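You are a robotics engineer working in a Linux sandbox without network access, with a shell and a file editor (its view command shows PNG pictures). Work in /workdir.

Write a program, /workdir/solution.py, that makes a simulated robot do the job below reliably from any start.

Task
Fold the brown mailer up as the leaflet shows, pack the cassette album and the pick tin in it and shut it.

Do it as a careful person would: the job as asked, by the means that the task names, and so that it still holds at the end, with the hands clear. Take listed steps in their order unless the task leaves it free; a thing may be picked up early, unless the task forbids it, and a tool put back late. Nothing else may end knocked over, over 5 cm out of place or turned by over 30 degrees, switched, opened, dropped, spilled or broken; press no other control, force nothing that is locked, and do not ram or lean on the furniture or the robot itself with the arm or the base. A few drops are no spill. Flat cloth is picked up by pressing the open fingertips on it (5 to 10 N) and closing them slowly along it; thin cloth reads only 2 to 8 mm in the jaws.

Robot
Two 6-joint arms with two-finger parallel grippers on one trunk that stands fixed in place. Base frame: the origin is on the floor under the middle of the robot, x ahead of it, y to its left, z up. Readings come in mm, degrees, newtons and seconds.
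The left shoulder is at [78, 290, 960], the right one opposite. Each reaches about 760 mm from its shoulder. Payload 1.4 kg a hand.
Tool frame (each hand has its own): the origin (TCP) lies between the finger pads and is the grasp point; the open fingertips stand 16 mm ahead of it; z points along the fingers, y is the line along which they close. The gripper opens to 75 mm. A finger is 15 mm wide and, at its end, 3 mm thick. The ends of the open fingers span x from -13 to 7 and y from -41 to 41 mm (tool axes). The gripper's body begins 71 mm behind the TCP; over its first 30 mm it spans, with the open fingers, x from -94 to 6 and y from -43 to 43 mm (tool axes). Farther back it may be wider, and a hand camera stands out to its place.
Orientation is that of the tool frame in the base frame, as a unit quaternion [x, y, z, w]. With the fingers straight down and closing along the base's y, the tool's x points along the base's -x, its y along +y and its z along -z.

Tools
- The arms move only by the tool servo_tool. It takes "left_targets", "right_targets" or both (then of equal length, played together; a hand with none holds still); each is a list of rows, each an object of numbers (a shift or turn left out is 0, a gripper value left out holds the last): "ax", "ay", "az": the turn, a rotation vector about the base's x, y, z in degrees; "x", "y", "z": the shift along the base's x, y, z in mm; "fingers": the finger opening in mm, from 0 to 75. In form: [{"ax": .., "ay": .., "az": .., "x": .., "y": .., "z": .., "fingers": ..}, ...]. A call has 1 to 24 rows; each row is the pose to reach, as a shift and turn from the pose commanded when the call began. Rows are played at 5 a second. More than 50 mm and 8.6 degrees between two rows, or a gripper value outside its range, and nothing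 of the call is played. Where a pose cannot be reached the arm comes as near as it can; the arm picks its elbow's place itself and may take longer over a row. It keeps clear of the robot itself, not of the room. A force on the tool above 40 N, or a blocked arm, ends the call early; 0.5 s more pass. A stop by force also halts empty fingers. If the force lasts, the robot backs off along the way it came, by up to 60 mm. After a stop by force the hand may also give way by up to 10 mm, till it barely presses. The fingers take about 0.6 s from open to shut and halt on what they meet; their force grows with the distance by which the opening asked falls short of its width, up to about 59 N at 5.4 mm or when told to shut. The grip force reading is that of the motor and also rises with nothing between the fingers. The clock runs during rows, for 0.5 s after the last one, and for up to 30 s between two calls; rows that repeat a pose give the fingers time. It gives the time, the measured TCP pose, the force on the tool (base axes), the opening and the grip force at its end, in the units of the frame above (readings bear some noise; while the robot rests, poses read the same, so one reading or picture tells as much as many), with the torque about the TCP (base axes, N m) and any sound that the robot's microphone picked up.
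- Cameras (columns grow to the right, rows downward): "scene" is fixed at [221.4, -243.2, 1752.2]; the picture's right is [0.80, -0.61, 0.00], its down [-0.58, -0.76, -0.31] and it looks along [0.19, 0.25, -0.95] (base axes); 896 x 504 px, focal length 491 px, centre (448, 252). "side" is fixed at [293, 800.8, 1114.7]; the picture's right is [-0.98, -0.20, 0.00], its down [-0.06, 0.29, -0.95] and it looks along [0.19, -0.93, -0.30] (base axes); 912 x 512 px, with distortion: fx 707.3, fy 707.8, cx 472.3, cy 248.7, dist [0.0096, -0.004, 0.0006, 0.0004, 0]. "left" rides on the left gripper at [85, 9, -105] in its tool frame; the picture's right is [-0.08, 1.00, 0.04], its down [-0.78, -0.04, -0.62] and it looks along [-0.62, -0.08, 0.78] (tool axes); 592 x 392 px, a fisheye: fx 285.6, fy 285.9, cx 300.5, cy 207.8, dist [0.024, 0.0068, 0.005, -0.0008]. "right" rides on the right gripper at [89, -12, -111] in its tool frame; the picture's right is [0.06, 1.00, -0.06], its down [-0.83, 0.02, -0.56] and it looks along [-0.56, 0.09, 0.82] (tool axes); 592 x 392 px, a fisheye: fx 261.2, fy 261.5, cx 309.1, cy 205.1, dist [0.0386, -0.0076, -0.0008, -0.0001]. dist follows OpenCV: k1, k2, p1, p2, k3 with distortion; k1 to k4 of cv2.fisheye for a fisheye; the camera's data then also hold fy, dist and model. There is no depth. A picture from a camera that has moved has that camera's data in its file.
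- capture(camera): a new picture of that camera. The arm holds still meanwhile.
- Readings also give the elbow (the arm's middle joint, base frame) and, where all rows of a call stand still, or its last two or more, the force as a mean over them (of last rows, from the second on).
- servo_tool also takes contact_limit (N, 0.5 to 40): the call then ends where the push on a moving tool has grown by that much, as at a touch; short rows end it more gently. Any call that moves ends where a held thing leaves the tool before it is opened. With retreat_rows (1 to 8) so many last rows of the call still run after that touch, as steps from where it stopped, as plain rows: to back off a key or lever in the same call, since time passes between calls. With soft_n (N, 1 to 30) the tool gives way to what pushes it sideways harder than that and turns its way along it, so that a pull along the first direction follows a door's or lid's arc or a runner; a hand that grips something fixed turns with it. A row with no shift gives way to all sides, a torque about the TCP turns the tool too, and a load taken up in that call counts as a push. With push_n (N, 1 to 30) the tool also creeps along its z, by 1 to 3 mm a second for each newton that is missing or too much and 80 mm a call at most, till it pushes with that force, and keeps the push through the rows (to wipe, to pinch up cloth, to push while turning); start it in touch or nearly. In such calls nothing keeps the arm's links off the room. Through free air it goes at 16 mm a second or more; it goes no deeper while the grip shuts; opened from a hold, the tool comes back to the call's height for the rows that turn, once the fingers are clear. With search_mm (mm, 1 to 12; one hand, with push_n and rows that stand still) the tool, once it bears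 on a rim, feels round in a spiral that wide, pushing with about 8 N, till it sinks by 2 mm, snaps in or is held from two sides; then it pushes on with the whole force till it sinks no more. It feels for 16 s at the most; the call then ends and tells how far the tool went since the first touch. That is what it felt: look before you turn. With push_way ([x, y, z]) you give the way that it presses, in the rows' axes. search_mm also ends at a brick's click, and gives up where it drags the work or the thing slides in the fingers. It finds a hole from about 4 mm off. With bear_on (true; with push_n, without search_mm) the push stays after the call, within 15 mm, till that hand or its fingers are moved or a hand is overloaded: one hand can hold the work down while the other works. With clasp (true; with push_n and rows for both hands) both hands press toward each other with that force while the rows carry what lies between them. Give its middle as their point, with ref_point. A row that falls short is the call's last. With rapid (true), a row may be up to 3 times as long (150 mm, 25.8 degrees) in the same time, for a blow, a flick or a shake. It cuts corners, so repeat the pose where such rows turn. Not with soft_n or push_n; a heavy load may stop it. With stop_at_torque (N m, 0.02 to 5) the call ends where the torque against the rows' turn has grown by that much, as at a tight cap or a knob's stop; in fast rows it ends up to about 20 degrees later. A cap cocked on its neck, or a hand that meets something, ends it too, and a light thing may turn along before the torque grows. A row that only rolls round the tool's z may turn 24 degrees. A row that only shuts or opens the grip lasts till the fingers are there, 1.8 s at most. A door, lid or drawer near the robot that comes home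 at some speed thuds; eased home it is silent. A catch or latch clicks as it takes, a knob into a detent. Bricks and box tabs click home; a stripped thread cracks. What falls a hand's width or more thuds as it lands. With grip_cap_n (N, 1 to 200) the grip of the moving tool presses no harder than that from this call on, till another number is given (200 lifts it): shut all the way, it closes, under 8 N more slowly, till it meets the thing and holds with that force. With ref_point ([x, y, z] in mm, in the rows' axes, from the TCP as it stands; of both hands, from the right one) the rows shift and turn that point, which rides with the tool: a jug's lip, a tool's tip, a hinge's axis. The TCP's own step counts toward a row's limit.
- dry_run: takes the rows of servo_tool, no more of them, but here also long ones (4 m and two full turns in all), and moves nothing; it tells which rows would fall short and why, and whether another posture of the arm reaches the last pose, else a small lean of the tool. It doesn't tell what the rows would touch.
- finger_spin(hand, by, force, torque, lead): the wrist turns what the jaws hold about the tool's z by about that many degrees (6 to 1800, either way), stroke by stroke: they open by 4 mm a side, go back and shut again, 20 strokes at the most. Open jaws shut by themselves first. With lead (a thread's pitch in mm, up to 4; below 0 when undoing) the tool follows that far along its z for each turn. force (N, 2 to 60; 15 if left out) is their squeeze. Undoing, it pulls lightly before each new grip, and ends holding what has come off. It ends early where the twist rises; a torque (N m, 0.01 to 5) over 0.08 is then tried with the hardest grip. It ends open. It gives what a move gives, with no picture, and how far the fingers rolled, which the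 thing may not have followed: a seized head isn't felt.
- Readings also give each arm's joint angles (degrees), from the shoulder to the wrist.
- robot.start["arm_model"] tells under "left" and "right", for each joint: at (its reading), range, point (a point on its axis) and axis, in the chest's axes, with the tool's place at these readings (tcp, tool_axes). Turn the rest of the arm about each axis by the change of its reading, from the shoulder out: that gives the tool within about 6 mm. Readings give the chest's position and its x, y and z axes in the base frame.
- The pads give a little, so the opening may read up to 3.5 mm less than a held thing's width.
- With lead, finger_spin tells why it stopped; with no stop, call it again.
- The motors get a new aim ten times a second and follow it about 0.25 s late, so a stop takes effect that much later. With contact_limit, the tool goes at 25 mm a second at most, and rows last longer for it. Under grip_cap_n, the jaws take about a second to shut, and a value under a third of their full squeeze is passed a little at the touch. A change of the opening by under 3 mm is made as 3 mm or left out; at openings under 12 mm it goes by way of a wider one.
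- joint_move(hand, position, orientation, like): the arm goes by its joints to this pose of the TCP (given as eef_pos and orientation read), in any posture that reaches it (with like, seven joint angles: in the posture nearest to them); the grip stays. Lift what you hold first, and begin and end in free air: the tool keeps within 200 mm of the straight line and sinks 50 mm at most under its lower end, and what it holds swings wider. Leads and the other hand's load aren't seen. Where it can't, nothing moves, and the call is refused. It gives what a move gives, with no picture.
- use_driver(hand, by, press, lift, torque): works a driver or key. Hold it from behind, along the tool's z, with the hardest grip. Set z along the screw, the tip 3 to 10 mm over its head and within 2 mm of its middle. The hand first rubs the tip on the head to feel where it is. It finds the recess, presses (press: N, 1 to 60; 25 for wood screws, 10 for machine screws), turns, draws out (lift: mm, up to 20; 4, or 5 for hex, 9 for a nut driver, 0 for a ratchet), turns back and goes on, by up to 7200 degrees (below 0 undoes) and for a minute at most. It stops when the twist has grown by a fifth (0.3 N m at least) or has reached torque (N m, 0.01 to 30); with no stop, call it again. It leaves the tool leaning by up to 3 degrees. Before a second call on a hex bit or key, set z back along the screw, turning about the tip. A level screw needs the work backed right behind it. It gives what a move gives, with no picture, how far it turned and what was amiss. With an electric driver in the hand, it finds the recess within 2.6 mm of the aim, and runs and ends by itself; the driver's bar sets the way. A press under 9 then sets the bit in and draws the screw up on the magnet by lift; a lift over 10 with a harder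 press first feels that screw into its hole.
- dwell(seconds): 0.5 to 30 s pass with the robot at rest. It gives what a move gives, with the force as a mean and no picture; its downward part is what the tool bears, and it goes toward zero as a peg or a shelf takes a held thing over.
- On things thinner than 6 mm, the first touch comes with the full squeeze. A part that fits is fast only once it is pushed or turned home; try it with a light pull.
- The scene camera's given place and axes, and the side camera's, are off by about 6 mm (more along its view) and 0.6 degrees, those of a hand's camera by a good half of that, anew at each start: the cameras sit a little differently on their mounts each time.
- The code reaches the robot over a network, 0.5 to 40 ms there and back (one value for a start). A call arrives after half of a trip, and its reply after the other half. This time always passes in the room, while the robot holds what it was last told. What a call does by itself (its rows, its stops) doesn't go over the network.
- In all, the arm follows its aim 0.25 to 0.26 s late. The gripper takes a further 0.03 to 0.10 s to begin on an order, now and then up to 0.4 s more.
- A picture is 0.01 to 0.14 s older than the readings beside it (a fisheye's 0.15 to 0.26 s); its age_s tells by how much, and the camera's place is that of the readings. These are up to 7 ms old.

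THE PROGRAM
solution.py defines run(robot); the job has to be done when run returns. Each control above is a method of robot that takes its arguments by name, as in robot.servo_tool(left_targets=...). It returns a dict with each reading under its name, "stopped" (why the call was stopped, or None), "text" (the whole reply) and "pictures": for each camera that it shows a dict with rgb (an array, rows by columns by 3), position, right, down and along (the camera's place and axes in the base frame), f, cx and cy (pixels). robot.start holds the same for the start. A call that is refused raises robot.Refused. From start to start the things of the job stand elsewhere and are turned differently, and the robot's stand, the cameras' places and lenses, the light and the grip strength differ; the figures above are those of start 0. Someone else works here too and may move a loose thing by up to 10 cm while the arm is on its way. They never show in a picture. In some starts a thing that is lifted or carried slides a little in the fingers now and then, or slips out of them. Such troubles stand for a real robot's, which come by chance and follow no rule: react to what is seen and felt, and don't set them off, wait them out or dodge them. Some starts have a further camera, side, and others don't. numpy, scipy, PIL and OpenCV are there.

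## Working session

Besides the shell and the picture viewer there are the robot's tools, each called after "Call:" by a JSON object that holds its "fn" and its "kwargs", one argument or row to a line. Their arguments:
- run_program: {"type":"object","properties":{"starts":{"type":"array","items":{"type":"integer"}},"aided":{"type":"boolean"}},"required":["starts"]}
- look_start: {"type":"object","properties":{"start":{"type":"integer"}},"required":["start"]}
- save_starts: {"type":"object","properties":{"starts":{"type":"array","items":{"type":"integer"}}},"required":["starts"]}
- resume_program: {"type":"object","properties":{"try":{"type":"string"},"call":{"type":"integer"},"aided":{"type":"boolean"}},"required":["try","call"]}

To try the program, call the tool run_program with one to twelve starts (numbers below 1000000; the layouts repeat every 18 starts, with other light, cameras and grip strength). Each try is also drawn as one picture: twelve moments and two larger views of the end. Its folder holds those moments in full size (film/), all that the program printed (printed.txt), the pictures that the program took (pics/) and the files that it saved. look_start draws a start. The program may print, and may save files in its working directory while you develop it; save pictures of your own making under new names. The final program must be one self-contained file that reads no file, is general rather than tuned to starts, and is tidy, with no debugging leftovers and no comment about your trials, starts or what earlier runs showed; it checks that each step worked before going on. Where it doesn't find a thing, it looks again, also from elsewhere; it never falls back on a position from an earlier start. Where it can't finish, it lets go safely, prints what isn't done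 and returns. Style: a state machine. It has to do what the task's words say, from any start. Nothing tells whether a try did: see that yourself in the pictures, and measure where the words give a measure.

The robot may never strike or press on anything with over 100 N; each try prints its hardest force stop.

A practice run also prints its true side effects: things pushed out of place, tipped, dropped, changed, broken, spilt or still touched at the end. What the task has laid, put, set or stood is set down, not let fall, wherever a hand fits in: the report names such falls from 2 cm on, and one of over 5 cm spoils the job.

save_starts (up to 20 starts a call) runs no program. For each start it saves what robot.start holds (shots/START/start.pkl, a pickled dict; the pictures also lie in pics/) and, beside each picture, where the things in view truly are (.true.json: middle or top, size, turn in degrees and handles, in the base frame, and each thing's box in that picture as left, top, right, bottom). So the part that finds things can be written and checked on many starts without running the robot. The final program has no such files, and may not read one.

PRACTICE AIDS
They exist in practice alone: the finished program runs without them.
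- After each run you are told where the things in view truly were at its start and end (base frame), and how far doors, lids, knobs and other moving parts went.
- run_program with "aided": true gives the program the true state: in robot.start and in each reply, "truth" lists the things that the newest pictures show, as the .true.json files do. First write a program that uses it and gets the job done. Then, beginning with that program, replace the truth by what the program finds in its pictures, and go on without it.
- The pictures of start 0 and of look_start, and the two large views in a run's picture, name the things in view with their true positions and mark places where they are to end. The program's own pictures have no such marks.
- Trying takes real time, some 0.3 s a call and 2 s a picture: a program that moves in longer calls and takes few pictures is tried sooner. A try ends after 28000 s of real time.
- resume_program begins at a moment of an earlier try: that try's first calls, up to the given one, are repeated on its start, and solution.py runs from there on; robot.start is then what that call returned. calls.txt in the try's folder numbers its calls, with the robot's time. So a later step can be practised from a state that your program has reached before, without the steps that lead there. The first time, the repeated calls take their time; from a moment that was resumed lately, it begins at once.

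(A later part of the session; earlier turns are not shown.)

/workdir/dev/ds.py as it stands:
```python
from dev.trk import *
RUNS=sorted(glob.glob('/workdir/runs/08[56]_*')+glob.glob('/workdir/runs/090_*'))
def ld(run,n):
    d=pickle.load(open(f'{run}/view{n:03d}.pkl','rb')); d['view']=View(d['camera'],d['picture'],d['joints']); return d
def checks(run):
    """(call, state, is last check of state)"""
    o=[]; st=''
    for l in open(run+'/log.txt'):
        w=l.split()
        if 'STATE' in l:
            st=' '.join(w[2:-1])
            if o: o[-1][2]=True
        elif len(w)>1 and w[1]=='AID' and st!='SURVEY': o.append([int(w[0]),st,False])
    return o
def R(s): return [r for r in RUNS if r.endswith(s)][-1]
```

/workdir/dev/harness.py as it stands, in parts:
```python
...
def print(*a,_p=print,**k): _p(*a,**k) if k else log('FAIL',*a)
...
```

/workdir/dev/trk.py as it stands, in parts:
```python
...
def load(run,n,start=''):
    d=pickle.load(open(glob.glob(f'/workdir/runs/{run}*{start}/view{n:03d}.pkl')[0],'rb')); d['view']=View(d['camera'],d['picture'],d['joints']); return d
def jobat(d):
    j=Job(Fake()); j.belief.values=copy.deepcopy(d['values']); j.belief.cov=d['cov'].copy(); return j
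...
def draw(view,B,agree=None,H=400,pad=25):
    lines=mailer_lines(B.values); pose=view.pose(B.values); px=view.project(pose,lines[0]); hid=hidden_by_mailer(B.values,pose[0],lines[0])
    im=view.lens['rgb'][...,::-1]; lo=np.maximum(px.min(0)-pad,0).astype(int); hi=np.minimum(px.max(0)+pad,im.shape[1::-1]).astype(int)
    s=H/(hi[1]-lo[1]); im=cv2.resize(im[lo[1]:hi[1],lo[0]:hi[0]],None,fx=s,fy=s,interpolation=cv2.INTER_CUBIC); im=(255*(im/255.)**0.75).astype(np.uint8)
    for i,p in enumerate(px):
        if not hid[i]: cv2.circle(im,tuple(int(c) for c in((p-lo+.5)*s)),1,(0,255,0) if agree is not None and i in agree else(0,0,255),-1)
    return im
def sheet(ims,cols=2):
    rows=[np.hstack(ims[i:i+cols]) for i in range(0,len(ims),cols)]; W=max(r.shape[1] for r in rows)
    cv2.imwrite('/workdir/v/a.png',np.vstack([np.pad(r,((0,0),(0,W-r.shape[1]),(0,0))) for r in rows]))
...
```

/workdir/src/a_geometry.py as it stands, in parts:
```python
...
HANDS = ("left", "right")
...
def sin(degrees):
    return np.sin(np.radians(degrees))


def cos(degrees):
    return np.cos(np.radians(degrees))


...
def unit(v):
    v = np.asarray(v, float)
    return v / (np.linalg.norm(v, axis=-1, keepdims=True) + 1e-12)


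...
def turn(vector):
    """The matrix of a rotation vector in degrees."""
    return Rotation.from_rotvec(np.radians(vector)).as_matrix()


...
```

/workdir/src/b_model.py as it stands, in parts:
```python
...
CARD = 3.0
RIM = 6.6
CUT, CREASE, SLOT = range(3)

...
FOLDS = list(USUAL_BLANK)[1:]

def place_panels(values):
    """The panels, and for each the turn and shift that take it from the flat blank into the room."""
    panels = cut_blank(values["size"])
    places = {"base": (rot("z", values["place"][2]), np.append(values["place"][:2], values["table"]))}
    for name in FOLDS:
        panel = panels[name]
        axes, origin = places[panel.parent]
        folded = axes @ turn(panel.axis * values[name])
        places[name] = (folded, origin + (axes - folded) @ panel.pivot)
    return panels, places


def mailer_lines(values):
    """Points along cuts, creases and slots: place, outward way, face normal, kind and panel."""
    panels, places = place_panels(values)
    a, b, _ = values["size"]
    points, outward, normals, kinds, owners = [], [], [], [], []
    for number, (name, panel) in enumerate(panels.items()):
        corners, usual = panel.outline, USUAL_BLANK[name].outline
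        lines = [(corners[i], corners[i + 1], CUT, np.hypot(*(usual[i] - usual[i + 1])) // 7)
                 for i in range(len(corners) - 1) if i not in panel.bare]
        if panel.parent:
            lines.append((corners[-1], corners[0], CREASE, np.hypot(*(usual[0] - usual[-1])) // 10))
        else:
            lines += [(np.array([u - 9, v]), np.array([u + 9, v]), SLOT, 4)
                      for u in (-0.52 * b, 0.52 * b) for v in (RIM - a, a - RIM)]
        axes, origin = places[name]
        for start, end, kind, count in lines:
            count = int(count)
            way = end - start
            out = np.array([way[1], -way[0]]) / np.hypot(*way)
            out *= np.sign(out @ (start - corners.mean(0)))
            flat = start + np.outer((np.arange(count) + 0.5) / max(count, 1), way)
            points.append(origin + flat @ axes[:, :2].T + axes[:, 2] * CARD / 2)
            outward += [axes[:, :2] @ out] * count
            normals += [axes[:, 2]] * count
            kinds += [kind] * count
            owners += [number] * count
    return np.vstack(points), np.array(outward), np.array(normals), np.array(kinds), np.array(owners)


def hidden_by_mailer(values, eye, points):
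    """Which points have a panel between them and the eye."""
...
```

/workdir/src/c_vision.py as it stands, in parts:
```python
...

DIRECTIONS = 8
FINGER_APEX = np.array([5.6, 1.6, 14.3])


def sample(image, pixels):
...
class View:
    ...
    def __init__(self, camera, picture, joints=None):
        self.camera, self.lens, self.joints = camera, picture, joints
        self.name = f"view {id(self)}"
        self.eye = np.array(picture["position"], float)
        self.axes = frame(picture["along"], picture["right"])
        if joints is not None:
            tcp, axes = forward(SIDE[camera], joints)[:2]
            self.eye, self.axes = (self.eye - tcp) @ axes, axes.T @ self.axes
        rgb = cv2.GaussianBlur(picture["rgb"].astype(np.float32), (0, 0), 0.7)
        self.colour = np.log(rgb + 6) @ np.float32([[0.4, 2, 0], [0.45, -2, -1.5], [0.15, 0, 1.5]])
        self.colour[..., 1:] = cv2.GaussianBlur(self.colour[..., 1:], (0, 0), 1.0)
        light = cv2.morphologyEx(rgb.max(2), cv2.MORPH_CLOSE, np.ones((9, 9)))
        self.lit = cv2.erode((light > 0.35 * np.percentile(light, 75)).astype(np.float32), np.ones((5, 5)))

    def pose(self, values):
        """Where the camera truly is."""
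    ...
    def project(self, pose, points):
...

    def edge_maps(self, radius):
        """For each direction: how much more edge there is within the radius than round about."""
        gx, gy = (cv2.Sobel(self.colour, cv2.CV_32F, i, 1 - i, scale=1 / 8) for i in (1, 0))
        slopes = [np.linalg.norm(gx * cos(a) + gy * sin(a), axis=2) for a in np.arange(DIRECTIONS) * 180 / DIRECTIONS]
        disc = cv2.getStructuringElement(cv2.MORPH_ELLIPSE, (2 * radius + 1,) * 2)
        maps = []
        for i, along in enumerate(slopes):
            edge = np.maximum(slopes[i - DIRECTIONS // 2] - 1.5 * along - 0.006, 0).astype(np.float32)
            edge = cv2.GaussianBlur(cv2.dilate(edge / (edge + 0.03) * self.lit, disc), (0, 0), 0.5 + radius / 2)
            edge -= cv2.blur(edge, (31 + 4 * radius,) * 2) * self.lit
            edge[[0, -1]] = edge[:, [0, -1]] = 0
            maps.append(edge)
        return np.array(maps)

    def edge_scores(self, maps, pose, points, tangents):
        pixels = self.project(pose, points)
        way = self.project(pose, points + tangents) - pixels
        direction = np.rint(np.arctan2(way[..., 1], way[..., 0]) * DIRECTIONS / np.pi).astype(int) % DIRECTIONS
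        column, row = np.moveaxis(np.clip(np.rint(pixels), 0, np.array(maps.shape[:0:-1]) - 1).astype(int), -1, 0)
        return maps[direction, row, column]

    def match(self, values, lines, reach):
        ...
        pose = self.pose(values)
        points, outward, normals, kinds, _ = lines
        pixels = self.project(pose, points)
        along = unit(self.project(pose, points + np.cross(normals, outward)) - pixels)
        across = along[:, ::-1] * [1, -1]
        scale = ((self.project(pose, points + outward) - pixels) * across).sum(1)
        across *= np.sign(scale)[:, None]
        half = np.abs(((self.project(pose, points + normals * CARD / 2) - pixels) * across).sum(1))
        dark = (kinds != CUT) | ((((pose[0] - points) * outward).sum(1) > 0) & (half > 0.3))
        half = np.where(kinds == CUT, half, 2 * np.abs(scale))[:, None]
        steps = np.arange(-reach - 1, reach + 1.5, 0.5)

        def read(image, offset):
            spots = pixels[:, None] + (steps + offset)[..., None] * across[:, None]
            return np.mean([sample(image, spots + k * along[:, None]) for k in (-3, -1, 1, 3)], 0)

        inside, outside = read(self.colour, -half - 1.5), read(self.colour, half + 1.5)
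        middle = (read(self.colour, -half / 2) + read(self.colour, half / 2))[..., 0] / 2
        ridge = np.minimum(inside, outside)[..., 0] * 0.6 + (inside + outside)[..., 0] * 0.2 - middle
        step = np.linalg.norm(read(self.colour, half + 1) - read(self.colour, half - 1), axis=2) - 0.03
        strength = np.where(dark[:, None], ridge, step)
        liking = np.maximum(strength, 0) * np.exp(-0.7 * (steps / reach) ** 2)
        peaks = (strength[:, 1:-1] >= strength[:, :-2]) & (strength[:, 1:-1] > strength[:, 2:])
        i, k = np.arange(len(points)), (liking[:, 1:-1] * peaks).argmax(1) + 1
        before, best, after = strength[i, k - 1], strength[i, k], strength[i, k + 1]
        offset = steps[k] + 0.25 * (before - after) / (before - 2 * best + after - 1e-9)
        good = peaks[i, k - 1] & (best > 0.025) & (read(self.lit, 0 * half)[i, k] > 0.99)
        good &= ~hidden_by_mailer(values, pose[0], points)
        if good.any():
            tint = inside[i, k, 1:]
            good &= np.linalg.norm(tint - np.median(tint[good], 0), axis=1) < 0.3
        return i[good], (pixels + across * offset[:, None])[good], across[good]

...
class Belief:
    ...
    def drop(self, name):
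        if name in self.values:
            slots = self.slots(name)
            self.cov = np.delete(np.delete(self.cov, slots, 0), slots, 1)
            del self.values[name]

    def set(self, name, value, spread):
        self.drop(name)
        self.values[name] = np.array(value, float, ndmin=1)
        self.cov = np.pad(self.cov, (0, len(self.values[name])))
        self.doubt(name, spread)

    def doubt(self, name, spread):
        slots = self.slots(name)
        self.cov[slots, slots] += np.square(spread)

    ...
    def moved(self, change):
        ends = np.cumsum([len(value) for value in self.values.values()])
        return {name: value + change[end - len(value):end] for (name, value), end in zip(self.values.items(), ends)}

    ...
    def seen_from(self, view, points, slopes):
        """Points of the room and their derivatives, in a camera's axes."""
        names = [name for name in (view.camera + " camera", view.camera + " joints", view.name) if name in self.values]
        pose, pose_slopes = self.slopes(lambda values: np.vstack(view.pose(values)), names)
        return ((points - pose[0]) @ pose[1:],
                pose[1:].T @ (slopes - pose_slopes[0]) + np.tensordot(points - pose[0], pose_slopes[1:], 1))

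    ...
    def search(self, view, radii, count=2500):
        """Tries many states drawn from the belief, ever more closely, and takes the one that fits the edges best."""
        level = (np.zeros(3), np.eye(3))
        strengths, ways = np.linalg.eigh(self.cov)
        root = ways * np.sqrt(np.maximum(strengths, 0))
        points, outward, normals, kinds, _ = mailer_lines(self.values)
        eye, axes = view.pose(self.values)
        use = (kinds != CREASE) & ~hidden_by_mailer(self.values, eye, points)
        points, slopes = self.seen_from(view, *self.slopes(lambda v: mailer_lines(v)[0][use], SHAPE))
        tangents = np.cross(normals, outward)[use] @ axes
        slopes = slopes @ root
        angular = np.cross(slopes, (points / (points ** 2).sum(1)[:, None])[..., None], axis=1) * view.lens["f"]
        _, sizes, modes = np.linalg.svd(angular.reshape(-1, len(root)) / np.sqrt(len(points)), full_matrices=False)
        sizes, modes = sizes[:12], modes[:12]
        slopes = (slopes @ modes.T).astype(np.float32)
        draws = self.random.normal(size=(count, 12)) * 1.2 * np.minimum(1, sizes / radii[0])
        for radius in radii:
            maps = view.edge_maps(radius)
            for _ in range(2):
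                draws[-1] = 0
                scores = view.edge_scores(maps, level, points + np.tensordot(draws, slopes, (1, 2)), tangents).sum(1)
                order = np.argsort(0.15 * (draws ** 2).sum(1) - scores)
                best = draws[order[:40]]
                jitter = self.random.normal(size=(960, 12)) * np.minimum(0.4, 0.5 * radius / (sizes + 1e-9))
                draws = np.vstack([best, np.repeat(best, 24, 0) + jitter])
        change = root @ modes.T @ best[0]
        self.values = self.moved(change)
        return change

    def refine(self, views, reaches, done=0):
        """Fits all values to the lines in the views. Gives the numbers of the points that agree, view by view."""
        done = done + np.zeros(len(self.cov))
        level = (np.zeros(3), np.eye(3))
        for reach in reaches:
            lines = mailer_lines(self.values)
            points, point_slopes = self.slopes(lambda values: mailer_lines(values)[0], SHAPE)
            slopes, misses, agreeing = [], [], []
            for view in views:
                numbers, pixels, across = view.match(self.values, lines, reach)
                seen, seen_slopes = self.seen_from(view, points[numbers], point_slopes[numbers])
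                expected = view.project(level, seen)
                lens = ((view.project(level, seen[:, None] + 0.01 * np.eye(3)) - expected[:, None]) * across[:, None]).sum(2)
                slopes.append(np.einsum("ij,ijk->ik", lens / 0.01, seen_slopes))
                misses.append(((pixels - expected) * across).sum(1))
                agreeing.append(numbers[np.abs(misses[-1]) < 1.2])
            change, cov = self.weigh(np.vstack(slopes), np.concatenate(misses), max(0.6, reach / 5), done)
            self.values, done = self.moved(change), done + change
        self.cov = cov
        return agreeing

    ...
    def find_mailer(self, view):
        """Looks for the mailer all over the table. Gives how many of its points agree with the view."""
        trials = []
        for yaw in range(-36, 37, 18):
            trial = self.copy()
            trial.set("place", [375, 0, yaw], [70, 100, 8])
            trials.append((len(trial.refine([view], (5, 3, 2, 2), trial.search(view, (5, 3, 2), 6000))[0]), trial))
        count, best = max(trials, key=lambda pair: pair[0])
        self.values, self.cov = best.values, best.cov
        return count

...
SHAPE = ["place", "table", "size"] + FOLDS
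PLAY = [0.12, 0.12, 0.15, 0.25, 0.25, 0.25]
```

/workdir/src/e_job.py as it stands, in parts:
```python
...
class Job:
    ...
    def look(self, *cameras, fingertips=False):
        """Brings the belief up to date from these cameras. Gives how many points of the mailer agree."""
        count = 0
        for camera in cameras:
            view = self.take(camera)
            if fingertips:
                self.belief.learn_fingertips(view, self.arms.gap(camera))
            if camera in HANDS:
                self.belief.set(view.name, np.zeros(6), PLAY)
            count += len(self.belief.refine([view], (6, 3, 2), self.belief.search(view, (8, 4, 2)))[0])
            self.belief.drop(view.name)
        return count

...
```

View /workdir/v/a.png

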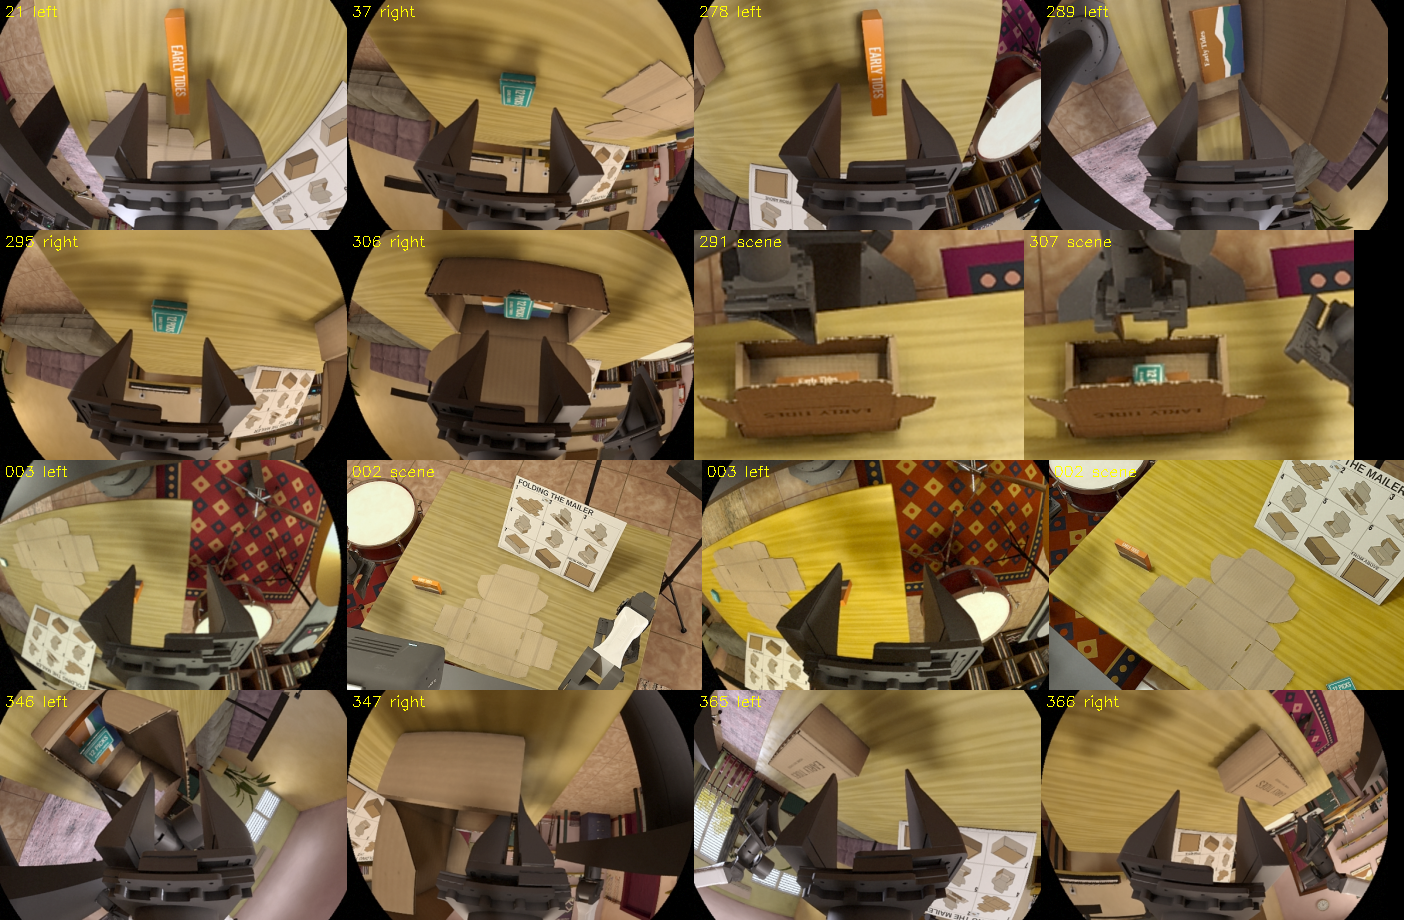

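```bash
cd /workdir && echo "RUNS=[r for r in RUNS if checks(r)]" >> dev/ds.py && python3 - <<'P'
from dev.ds import *
ims=[]
for run in RUNS:
    cs=checks(run); B=jobat(ld(run,cs[0][0])).belief; row=[]
    def crop(d,k,r):
        v=d['view']; px=v.project(v.pose(B.values),np.array([d['truth'][k]['centre']]))[0]
        im=cv2.getRectSubPix(v.lens['rgb'],(2*r,2*r),tuple(map(float,px))); return cv2.resize(im,(110,110),interpolation=cv2.INTER_AREA if r>55 else cv2.INTER_CUBIC)[...,::-1]
    d=ld(run,2); row=[crop(d,'ca',45),crop(d,'pt',30)]
    for key,k,o in(('PACK cassette','ca',2),('PACK tin','pt',1)):
        n=[c[0] for c in cs if c[1]==key]
        if len(n)>1: row.append(crop(ld(run,n[0]-o),k,110 if k=='ca' else 55)); row.append(crop(ld(run,n[1]-o),k,80))
    if len(row)==6: ims+=row
sheet(ims,12)
P
```

```text
(no output)
```

View /workdir/v/a.png

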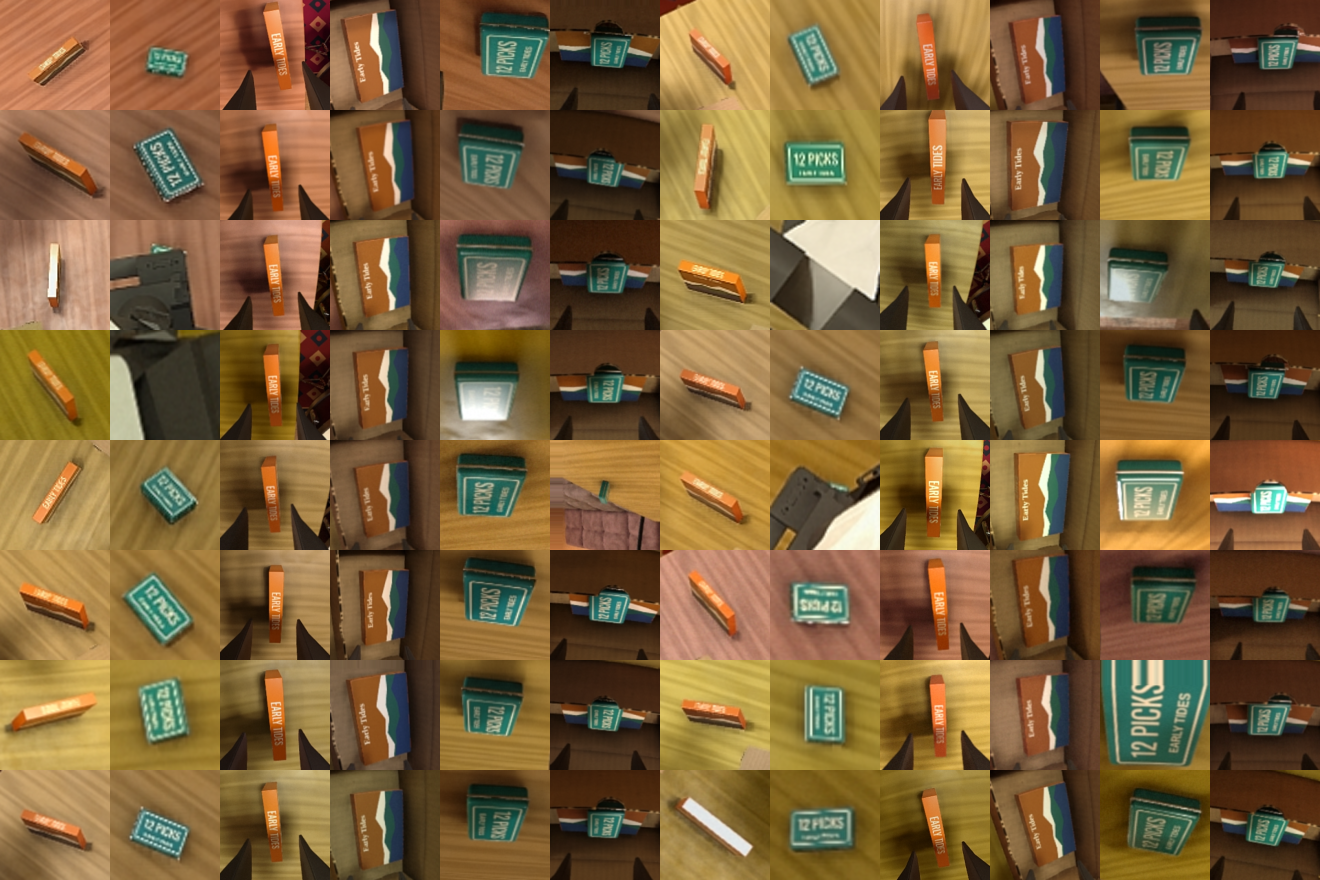

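```bash
cd /workdir && cp -r src /tmp/src_090 && python3 - <<'P'
from dev.ed import *
M='/workdir/src/b_model.py'; V='/workdir/src/c_vision.py'
rep("CUT, CREASE, SLOT = range(3)","CUT, SLOT, BEND, CREASE, UNSEEN = range(5)      # kinds of line; a bend is a folded crease seen from outside",M)
rep('''    """Points along cuts, creases and slots: place, outward way, face normal, kind and panel."""''','''    """Points along the mailer's lines: place, outward way, face normal, kind and panel."""''',M)
rep('''            lines.append((corners[-1], corners[0], CREASE, np.hypot(*(usual[0] - usual[-1])) // 10))
''','''            lines += [(corners[-1], corners[0], kind, np.hypot(*(usual[0] - usual[-1])) // 10) for kind in (CREASE, BEND)]
''',M)
rep('''            points.append(origin + flat @ axes[:, :2].T + axes[:, 2] * CARD / 2)
            outward += [axes[:, :2] @ out] * count
            normals += [axes[:, 2]] * count
            kinds += [kind] * count
''','''            ways = axes @ turn(-panel.axis * values[name] / 2) if kind == BEND else axes
            points.append(origin + flat @ axes[:, :2].T + (axes - ways * (kind == BEND))[:, 2] * CARD / 2)
            outward += [axes[:, :2] @ out] * count
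            normals += [axes[:, 2]] * count
            kinds += [UNSEEN if kind == BEND and values[name] < 35 else kind] * count
''',M)
rep('''

def place_panels(values):''','''
# The creases that move together, and the angles that they pass through as the mailer is folded.
COURSES = {("back",): [0, 95], ("front",): [0, 100], ("lid",): [-25, 92], ("tuck",): [0, 100]}
for side in HANDS:
    COURSES[side + " outer", side + " rim", side + " inner"] = [
        (0, 0, 0), (2, 45, 2), (46, 42, 0), (52, 57, 58), (62, 70, 85), (90, 80, 99)]
    COURSES.update({(f"{side} {name}",): [-10, 100] for name in ("back ear", "front ear", "wing")})


def place_panels(values):''',M)
rep('''        self.lit = cv2.erode(''','''        self.maps = {}
        self.lit = cv2.erode(''',V)
sub('edge_maps','''
    def edge_maps(self, radius):
        """For each direction: how much more edge there is within the radius than round about."""
        if radius not in self.maps:
            gx, gy = (cv2.Sobel(self.colour, cv2.CV_32F, i, 1 - i, scale=1 / 8) for i in (1, 0))
            angles = np.arange(DIRECTIONS, dtype=np.float32) * 180 / DIRECTIONS
            slopes = [np.linalg.norm(gx * cos(angle) + gy * sin(angle), axis=2) for angle in angles]
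            disc = cv2.getStructuringElement(cv2.MORPH_ELLIPSE, (2 * radius + 1,) * 2)
            self.maps[radius] = np.zeros((DIRECTIONS, *self.lit.shape), np.float32)
            for i, along in enumerate(slopes):
                edge = np.maximum(slopes[i - DIRECTIONS // 2] - 1.5 * along - 0.006, 0)
                edge = cv2.GaussianBlur(cv2.dilate(edge / (edge + 0.03) * self.lit, disc), (0, 0), 0.5 + radius / 2)
                self.maps[radius][i, 1:-1, 1:-1] = (edge - cv2.blur(edge, (31 + 4 * radius,) * 2) * self.lit)[1:-1, 1:-1]
        return self.maps[radius]
''',V)
rep('''    def edge_scores(self, maps, pose, points, tangents):
        pixels''','''    def edge_scores(self, radius, pose, points, tangents):
        maps, pixels''',V)
rep("maps, pixels = self.project(pose, points)","maps, pixels = self.edge_maps(radius), self.project(pose, points)",V)
rep('''        dark = (kinds != CUT) | ((((pose[0] - points) * outward).sum(1) > 0) & (half > 0.3))
        half = np.where(kinds == CUT, half, 2 * np.abs(scale))[:, None]
''','''        dark = np.where(kinds == CUT, (((pose[0] - points) * outward).sum(1) > 0) & (half > 0.3), kinds != BEND)
        half = np.where(kinds == CUT, half, 2 * np.abs(scale) * (kinds != BEND))[:, None]
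''',V)
rep("        good &= ~hidden_by_mailer(values, pose[0], points)\n","        good &= (kinds != UNSEEN) & ~hidden_by_mailer(values, pose[0], points)\n",V)
rep('''            tint = inside[i, k, 1:]
            good &= np.linalg.norm(tint - np.median(tint[good], 0), axis=1) < 0.3
''','''            tint = inside[i, k, 1:]
            good &= np.linalg.norm(tint - np.median(tint[good], 0), axis=1) < 0.35
''',V)
sub('search','''
    def search(self, views, radii, count=2500):
        """Tries many states drawn from the belief, ever more closely, and takes the one that fits the edges best."""
        strengths, ways = np.linalg.eigh(self.cov)
        root = ways * np.sqrt(np.maximum(strengths, 0))
        _, outward, normals, kinds, _ = mailer_lines(self.values)
        points, point_slopes = self.slopes(lambda values: mailer_lines(values)[0], SHAPE)
        sights, angular = [], []
        for view in views:
            eye, axes = view.pose(self.values)
            use = (kinds <= BEND) & ~hidden_by_mailer(self.values, eye, points) & (unit(points - eye) @ axes[:, 2] > 0.4)
            seen, slopes = self.seen_from(view, points[use], point_slopes[use])
            sights.append((view, seen.astype(np.float32), slopes @ root, (np.cross(normals, outward)[use] @ axes).astype(np.float32)))
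            angular.append(np.cross(slopes @ root, (seen / (seen ** 2).sum(1)[:, None])[..., None], axis=1) * view.lens["f"])
        angular = np.vstack(angular)
        modes = np.linalg.eigh(np.tensordot(angular, angular, ((0, 1), (0, 1))))[1][:, -MODES:]
        sizes = np.sqrt(np.percentile(((angular @ modes) ** 2).sum(1), 95, axis=0)) + 1e-9
        draws = self.random.normal(size=(count, MODES)) * 1.2 * np.minimum(1, sizes / radii[0])
        for radius in np.repeat(radii, 2):
            draws[-1] = 0
            scores = sum(view.edge_scores(radius, LEVEL, seen + np.tensordot(draws, slopes @ modes, (1, 2)).astype(np.float32), tangents).sum(1)
                         for view, seen, slopes, tangents in sights)
            best = draws[np.argsort(0.15 * (draws ** 2).sum(1) - scores)[:30]]
            jitter = self.random.normal(size=(600, MODES)) * np.minimum(0.4, 0.6 * radius / sizes)
            draws = np.vstack([best, np.repeat(best, 20, 0) + jitter])
        change = root @ modes @ best[0]
        self.values = self.moved(change)
        return change
''',V)
rep("DIRECTIONS = 8\n","DIRECTIONS = 8\nMODES = 14\nLEVEL = (np.zeros(3, np.float32), np.eye(3, dtype=np.float32))\n",V)
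rep("        level = (np.zeros(3), np.eye(3))\n","",V)
s=open(V).read().replace("view.project(level,","view.project(LEVEL,").replace("trial.search(view,","trial.search([view],"); open(V,'w').write(s)
sub('scan','''
    def scan(self, views, names):
        """Tries these creases all along their course, and takes other angles for them if those fit clearly better."""
        def fitness(angles):
            values = {**self.values, **dict(zip(names, np.array(angles)[:, None]))}
            points, outward, normals, kinds, _ = mailer_lines(values)
            points, tangents = points[kinds <= BEND], np.cross(normals, outward)[kinds <= BEND]
            return sum(view.edge_scores(2 if view.joints is None else 4, pose, points, tangents)[
                       ~hidden_by_mailer(values, pose[0], points)].sum() for view, pose in zip(views, poses))

        poses, keys = [view.pose(self.values) for view in views], np.reshape(COURSES[names], (-1, len(names)))
        step, now = 1.5 if names[0] in ("back", "lid") else 4, np.array([self[name] for name in names])
        course = np.vstack([np.linspace(a, b, int(np.abs(b - a).max() / step) + 1) for a, b in zip(keys, keys[1:])] + [now])
        scores = np.array([fitness(angles) for angles in course])
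        near = np.abs(course - now).max(1) < 3 * step
        self.last_scan = (course, scores)
        if scores[~near].max() < scores[near].max() + 1.5:
            return False
        for name, angle in zip(names, course[scores.argmax()]):
            self.set(name, angle, 2 * step)
        return True

    def track(self, views, courses):
        """Follows the mailer from where it should be. Gives the share of its lines in view that agree."""
        for view in views:
            if view.joints is not None:
                self.set(view.name, np.zeros(6), PLAY)
        for _ in range(3):
            cov = self.cov
            agreeing = self.refine(views, (6, 3, 2), self.search(views, (8, 4, 2)))
            cov, self.cov = self.cov, cov
            if not [names for names in courses if self.scan(views, names)]:
                self.cov = cov
                break
        for view in views:
            self.drop(view.name)
        return agreeing
''',V)
rep("self.belief.search(view, (8, 4, 2))","self.belief.search([view], (8, 4, 2))")
P
cat > dev/replay.py <<'P'
import os; os.environ['OPENBLAS_NUM_THREADS']='1'
from dev.ds import *
cv2.setNumThreads(1)
K={'front':'F','back':'B','lid':'L','tuck':'T',**{f'{h} {n}':h[0]+k for h in HANDS for n,k in(('front ear','fe'),('back ear','be'),('wing','lw'),('outer','ow'),('rim','wt'),('inner','iw'))}}
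def hints(st,last,B):
    s,_,h=st.partition(' ')
    if not last: return {}
    return {'HOOK_WING':{"right wing":(25,10)},'LIFT_LID':{"right wing":(30,8),"back":(27,8),"lid":(0,3)},
    'FOLD_BACK':{"back":(82,10),"lid":(0,6),"right wing":(30,8),"right back ear":(0,5)},'RAISE_FRONT':{"front":(56,10),"back":(B['back']-15,8)},'FOLD_FRONT':{"front":(85,8)},
    'FOLD_BACK_EAR':{h+" back ear":(85,10)},'FOLD_FRONT_EAR':{h+" front ear":(85,10)},'HOOK_SIDE':{h+" outer":(1,2),h+" rim":(17,6),h+" inner":(1,3)},
    'RAISE_SIDE':{h+" outer":(47,6),h+" rim":(42 if '090' in run else 18,8),h+" inner":(0,4)},
    'LOCK_SIDE':{h+" outer":(89.5,2),h+" rim":(80,3),h+" inner":(99,3),"back":(87,3),"right wing":(20,12),"left back ear":(84,6)},
    'FOLD_WING':{h+" wing":(86,8),"lid":(0,6)},'BEND_TUCK':{"tuck":(50,10),"lid":(0,8)},'SHUT_LID':{"lid":(90,4),"tuck":(89,3)},'PRESS_LID':{"lid":(90,4),"tuck":(89,3)}}.get(s,{})
def step(B,run,n,st,last,gauge,verbose=False):
    ds=[ld(run,k) for k in(n-2,n-1,n)]; T=ds[2]['truth']; m=T['bm']; p=np.array([*m['centre'][:2],m['yaw']+90])+gauge
    held=pickle.load(open(f'{run}/cp{n:03d}.pkl','rb'))[0]['held']
    views=[d['view'] for d in ds if held.get(d['camera'])!='front wall']
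    H=hints(st,last,B)
    if 'wing' in held.values(): B.set('place',p+B.random.normal(size=3)*[6,6,2],[10,10,4]); H={'back':(30,5),'right wing':(38,5),'lid':(0,3)}
    elif 'front wall' in held.values() and not last: H={'front':(88,2)}; B.doubt('place',[4,4,2])
    B.doubt('place',[4,4,2])
    for f in FOLDS:
        if f in H: B.set(f,*H[f])
        else: B.doubt(f,2 if abs(B[f])>5 else 0.5)
    t=time.time(); ag=B.track(views,[c for c in COURSES if any(f in H for f in c)]); t=time.time()-t
    e=B['place']-p; bad=[f"{K[f]}={B[f]:.0f}({T[K[f]]['now']:.0f})" for f in FOLDS if abs(B[f]-T[K[f]]['now'])>6]
    flag=bad or (np.abs(e)>[3,3,1.5]).any()
    if verbose: sheet([draw(v,B,a,380) for v,a in zip(views,ag)],2)
    return f"{'*' if flag else ' '} {n} {st}{'' if last else ' (mid)'} e{e} {[len(a) for a in ag]} {' '.join(bad)} {t:.0f}s"
def begin(r):
    global run; run=r
    d=ld(run,checks(run)[0][0]-2); B=jobat(d).belief; m=ld(run,2)['truth']['bm']
    return B,(B['place']-[*m['centre'][:2],0])*[1,1,0]
if __name__=='__main__':
    os.makedirs('/workdir/rp',exist_ok=True)
    if sys.argv[1]=='one':
        r=[x for x in RUNS if x.endswith(sys.argv[2])][-1]; B,g=begin(r); n=int(sys.argv[3]); B.values,B.cov=pickle.load(open(f'/workdir/rp/{os.path.basename(r)}_{n}.pkl','rb'))
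        print(step(B,r,*[c for c in checks(r) if c[0]==n][0],g,True))
    else:
      for r in [x for a in sys.argv[1:] for x in RUNS if x.endswith(a)]:
        B,g=begin(r); name=os.path.basename(r)
        with open(f'/workdir/rp/{name}.txt','w') as f:
            for c in checks(r):
                pickle.dump((B.values,B.cov),open(f'/workdir/rp/{name}_{c[0]}.pkl','wb')); print(step(B,r,*c,g),file=f,flush=True)
P
(python3 -m dev.replay 090_start13 & python3 -m dev.replay 086_start16; wait) 2>&1 | tail -8; cat rp/090_start13.txt
```

```text
  23 SET_ASIDE cassette (mid) e[-0.9  0.7  0.4] [79, 208, 274]  1s
  34 SET_ASIDE cassette e[-1.2  1.   0.4] [218, 209, 268]  1s
  38 SET_ASIDE tin (mid) e[-1.8  0.3  0.5] [216, 220, 329]  1s
  49 SET_ASIDE tin e[-2.1  0.5  0.5] [215, 161, 326]  1s
  55 HOOK_WING (mid) e[-2.2  0.   0.3] [163, 81, 198]  1s
  64 HOOK_WING e[-2.8  0.3  0.5] [169, 95, 206]  1s
  78 LIFT_LID (mid) e[-1.8 -0.1  0.3] [293, 109, 266]  3s
  84 LIFT_LID e[-1.7  0.3 -0.3] [305, 118, 284]  3s
  95 FOLD_BACK e[-1.8 -1.3  0.3] [87, 241, 159]  3s
  110 RAISE_FRONT e[-1.3 -0.3  0.2] [135, 174, 209]  2s
* 122 FOLD_FRONT e[-2.6  0.1 -0.6] [87, 129, 127] lfe=-1(-13) rfe=-0(-13) 1s
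* 130 FOLD_BACK_EAR left (mid) e[-1.8 -1.2 -0.1] [201, 159] F=92(86) lfe=-1(-13) rfe=-0(-13) 1s
* 134 FOLD_BACK_EAR left (mid) e[-1.4 -1.2  0.3] [150, 155] lfe=-1(-13) rfe=-0(-13) 1s
* 138 FOLD_BACK_EAR left (mid) e[-1.  -1.6  0.2] [149, 148] lfe=-2(-13) rfe=0(-13) 1s
* 146 FOLD_BACK_EAR left e[-0.6 -0.9 -0.1] [178, 153] lfe=-2(-13) rfe=0(-13) 1s
* 153 FOLD_FRONT_EAR left e[-0.9 -1.4 -0.1] [129, 140] rfe=0(-13) 1s
* 165 FOLD_BACK_EAR right (mid) e[ 0.3 -0.2 -0.3] [220, 139] rfe=-0(-13) 1s
* 173 FOLD_BACK_EAR right e[ 0.5 -0.  -0.1] [234, 148] rfe=-0(-13) 1s
  180 FOLD_FRONT_EAR right e[-0.  -0.6  0.5] [158, 173]  1s
  184 HOOK_SIDE right (mid) e[ 1.5 -0.8  0.5] [147, 195]  1s
  193 HOOK_SIDE right e[ 1.  -0.7  0.1] [186, 169]  1s
  202 RAISE_SIDE right e[ 0.3 -0.  -0.4] [146, 178]  1s
* 228 LOCK_SIDE right e[-0.4 -0.2 -0.4] [162, 163, 107] B=88(64) rlw=96(19) 5s
* 235 HOOK_SIDE left (mid) e[ 1.4 -1.3  0.6] [163, 98] rlw=96(19) 1s
* 239 HOOK_SIDE left (mid) e[ 1.1 -0.5  0.5] [146, 84] rlw=96(19) 1s
* 248 HOOK_SIDE left e[ 1.6 -0.3  0.4] [184, 87] rlw=98(19) 1s
* 257 RAISE_SIDE left e[-0.3  0.3  0.1] [93, 80] lbe=72(85) lwt=51(42) rlw=100(19) 1s
* 271 LOCK_SIDE left e[ 0.  -0.3 -0.5] [88, 103] rlw=91(19) 4s
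* 280 PACK cassette (mid) e[ 1.7 -0.5 -0.3] [45, 170, 109] lbe=81(90) rfe=81(90) rbe=82(90) rlw=92(19) 1s
* 291 PACK cassette e[-0.3 -0.4 -0.3] [114, 177, 106] lbe=81(90) rfe=79(90) rbe=81(90) rlw=92(19) 1s
* 296 PACK tin (mid) e[ 2.5 -1.2 -0.2] [155, 41, 102] lbe=81(90) rfe=79(90) rbe=80(90) rlw=91(19) 1s
* 307 PACK tin e[ 1.9 -1.   0. ] [110, 104, 94] lfe=82(90) lbe=81(90) rfe=79(90) rbe=80(90) rlw=92(19) 1s
* 315 FOLD_WING right (mid) e[ 1.7 -0.   0.2] [150, 107] lfe=82(90) lbe=81(90) rfe=79(90) rbe=80(90) rlw=92(19) 1s
* 322 FOLD_WING right e[ 1.5  0.1 -1.1] [99, 122] lfe=82(90) lbe=80(90) rfe=78(90) rbe=79(90) 2s
* 333 FOLD_WING left (mid) e[ 1.3 -1.2  0.3] [127, 128] lfe=77(90) lbe=79(90) rfe=77(90) rbe=79(90) 1s
* 340 FOLD_WING left e[ 1.3 -0.3 -0.7] [83, 134] lfe=76(90) lbe=79(90) rfe=76(90) rbe=80(90) 2s
* 348 BEND_TUCK left e[ 1.8 -0.1 -0.5] [82, 95] lfe=77(90) lbe=80(90) rfe=76(90) rbe=80(90) 2s
* 355 SHUT_LID left (mid) e[ 2.7 -1.4 -0.1] [99, 130, 94] lfe=77(90) lbe=82(90) rfe=76(90) rbe=80(90) 1s
* 367 SHUT_LID left e[ 3.9 -1.  -0. ] [195, 256, 137] lfe=77(90) lbe=83(90) rfe=77(90) rbe=80(90) rlw=83(89) 2s
```

```bash
cd /workdir && grep '^\*' rp/086_start16.txt | sed -E 's/[lr][fb]e=[^ ]* //g' | cut -c1-110 | awk 'NR%2'; python3 -m dev.replay one 090_start13 228
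```

```text
* 80 FOLD_BACK e[ 1.7 -0.1 -0.3] [119, 223, 291] 3s
* 115 FOLD_BACK_EAR left (mid) e[ 3.5 -0.2  0.4] [192, 231] 1s
* 123 FOLD_BACK_EAR left (mid) e[ 3.4  0.8 -0.2] [163, 237] 1s
* 138 FOLD_FRONT_EAR left e[5.4 0.7 0.2] [181, 212] 1s
* 158 FOLD_BACK_EAR right e[ 5.3  0.3 -0.7] [220, 238] 1s
* 169 HOOK_SIDE right (mid) e[ 5.3  0.6 -0.8] [187, 260]  1s
* 187 RAISE_SIDE right e[ 5.4  0.5 -0.2] [171, 251]  1s
* 220 HOOK_SIDE left (mid) e[ 5.3  0.5 -0.4] [175, 205]  1s
* 233 HOOK_SIDE left e[4.4 1.  0.1] [220, 192] row=101(90) 1s
* 256 LOCK_SIDE left e[4.1 0.2 0.1] [110, 106] row=100(90) 2s
* 276 PACK cassette e[ 2.7 -0.2  0.1] [140, 172, 123] row=96(90) 1s
* 294 PACK tin e[ 4.3 -0.2  0.2] [120, 132, 146] 1s
* 309 FOLD_WING right e[3.3 0.4 0.6] [78, 141] 2s
* 327 FOLD_WING left e[ 3.2 -1.6 -0.4] [106, 127] 2s
* 342 SHUT_LID left (mid) e[ 2.8 -0.8 -0.6] [120, 143, 178] row=97(90) 1s
* 228 LOCK_SIDE right e[-0.3 -0.2 -0.4] [165, 155, 100] B=88(64) rlw=96(19) 5s
```

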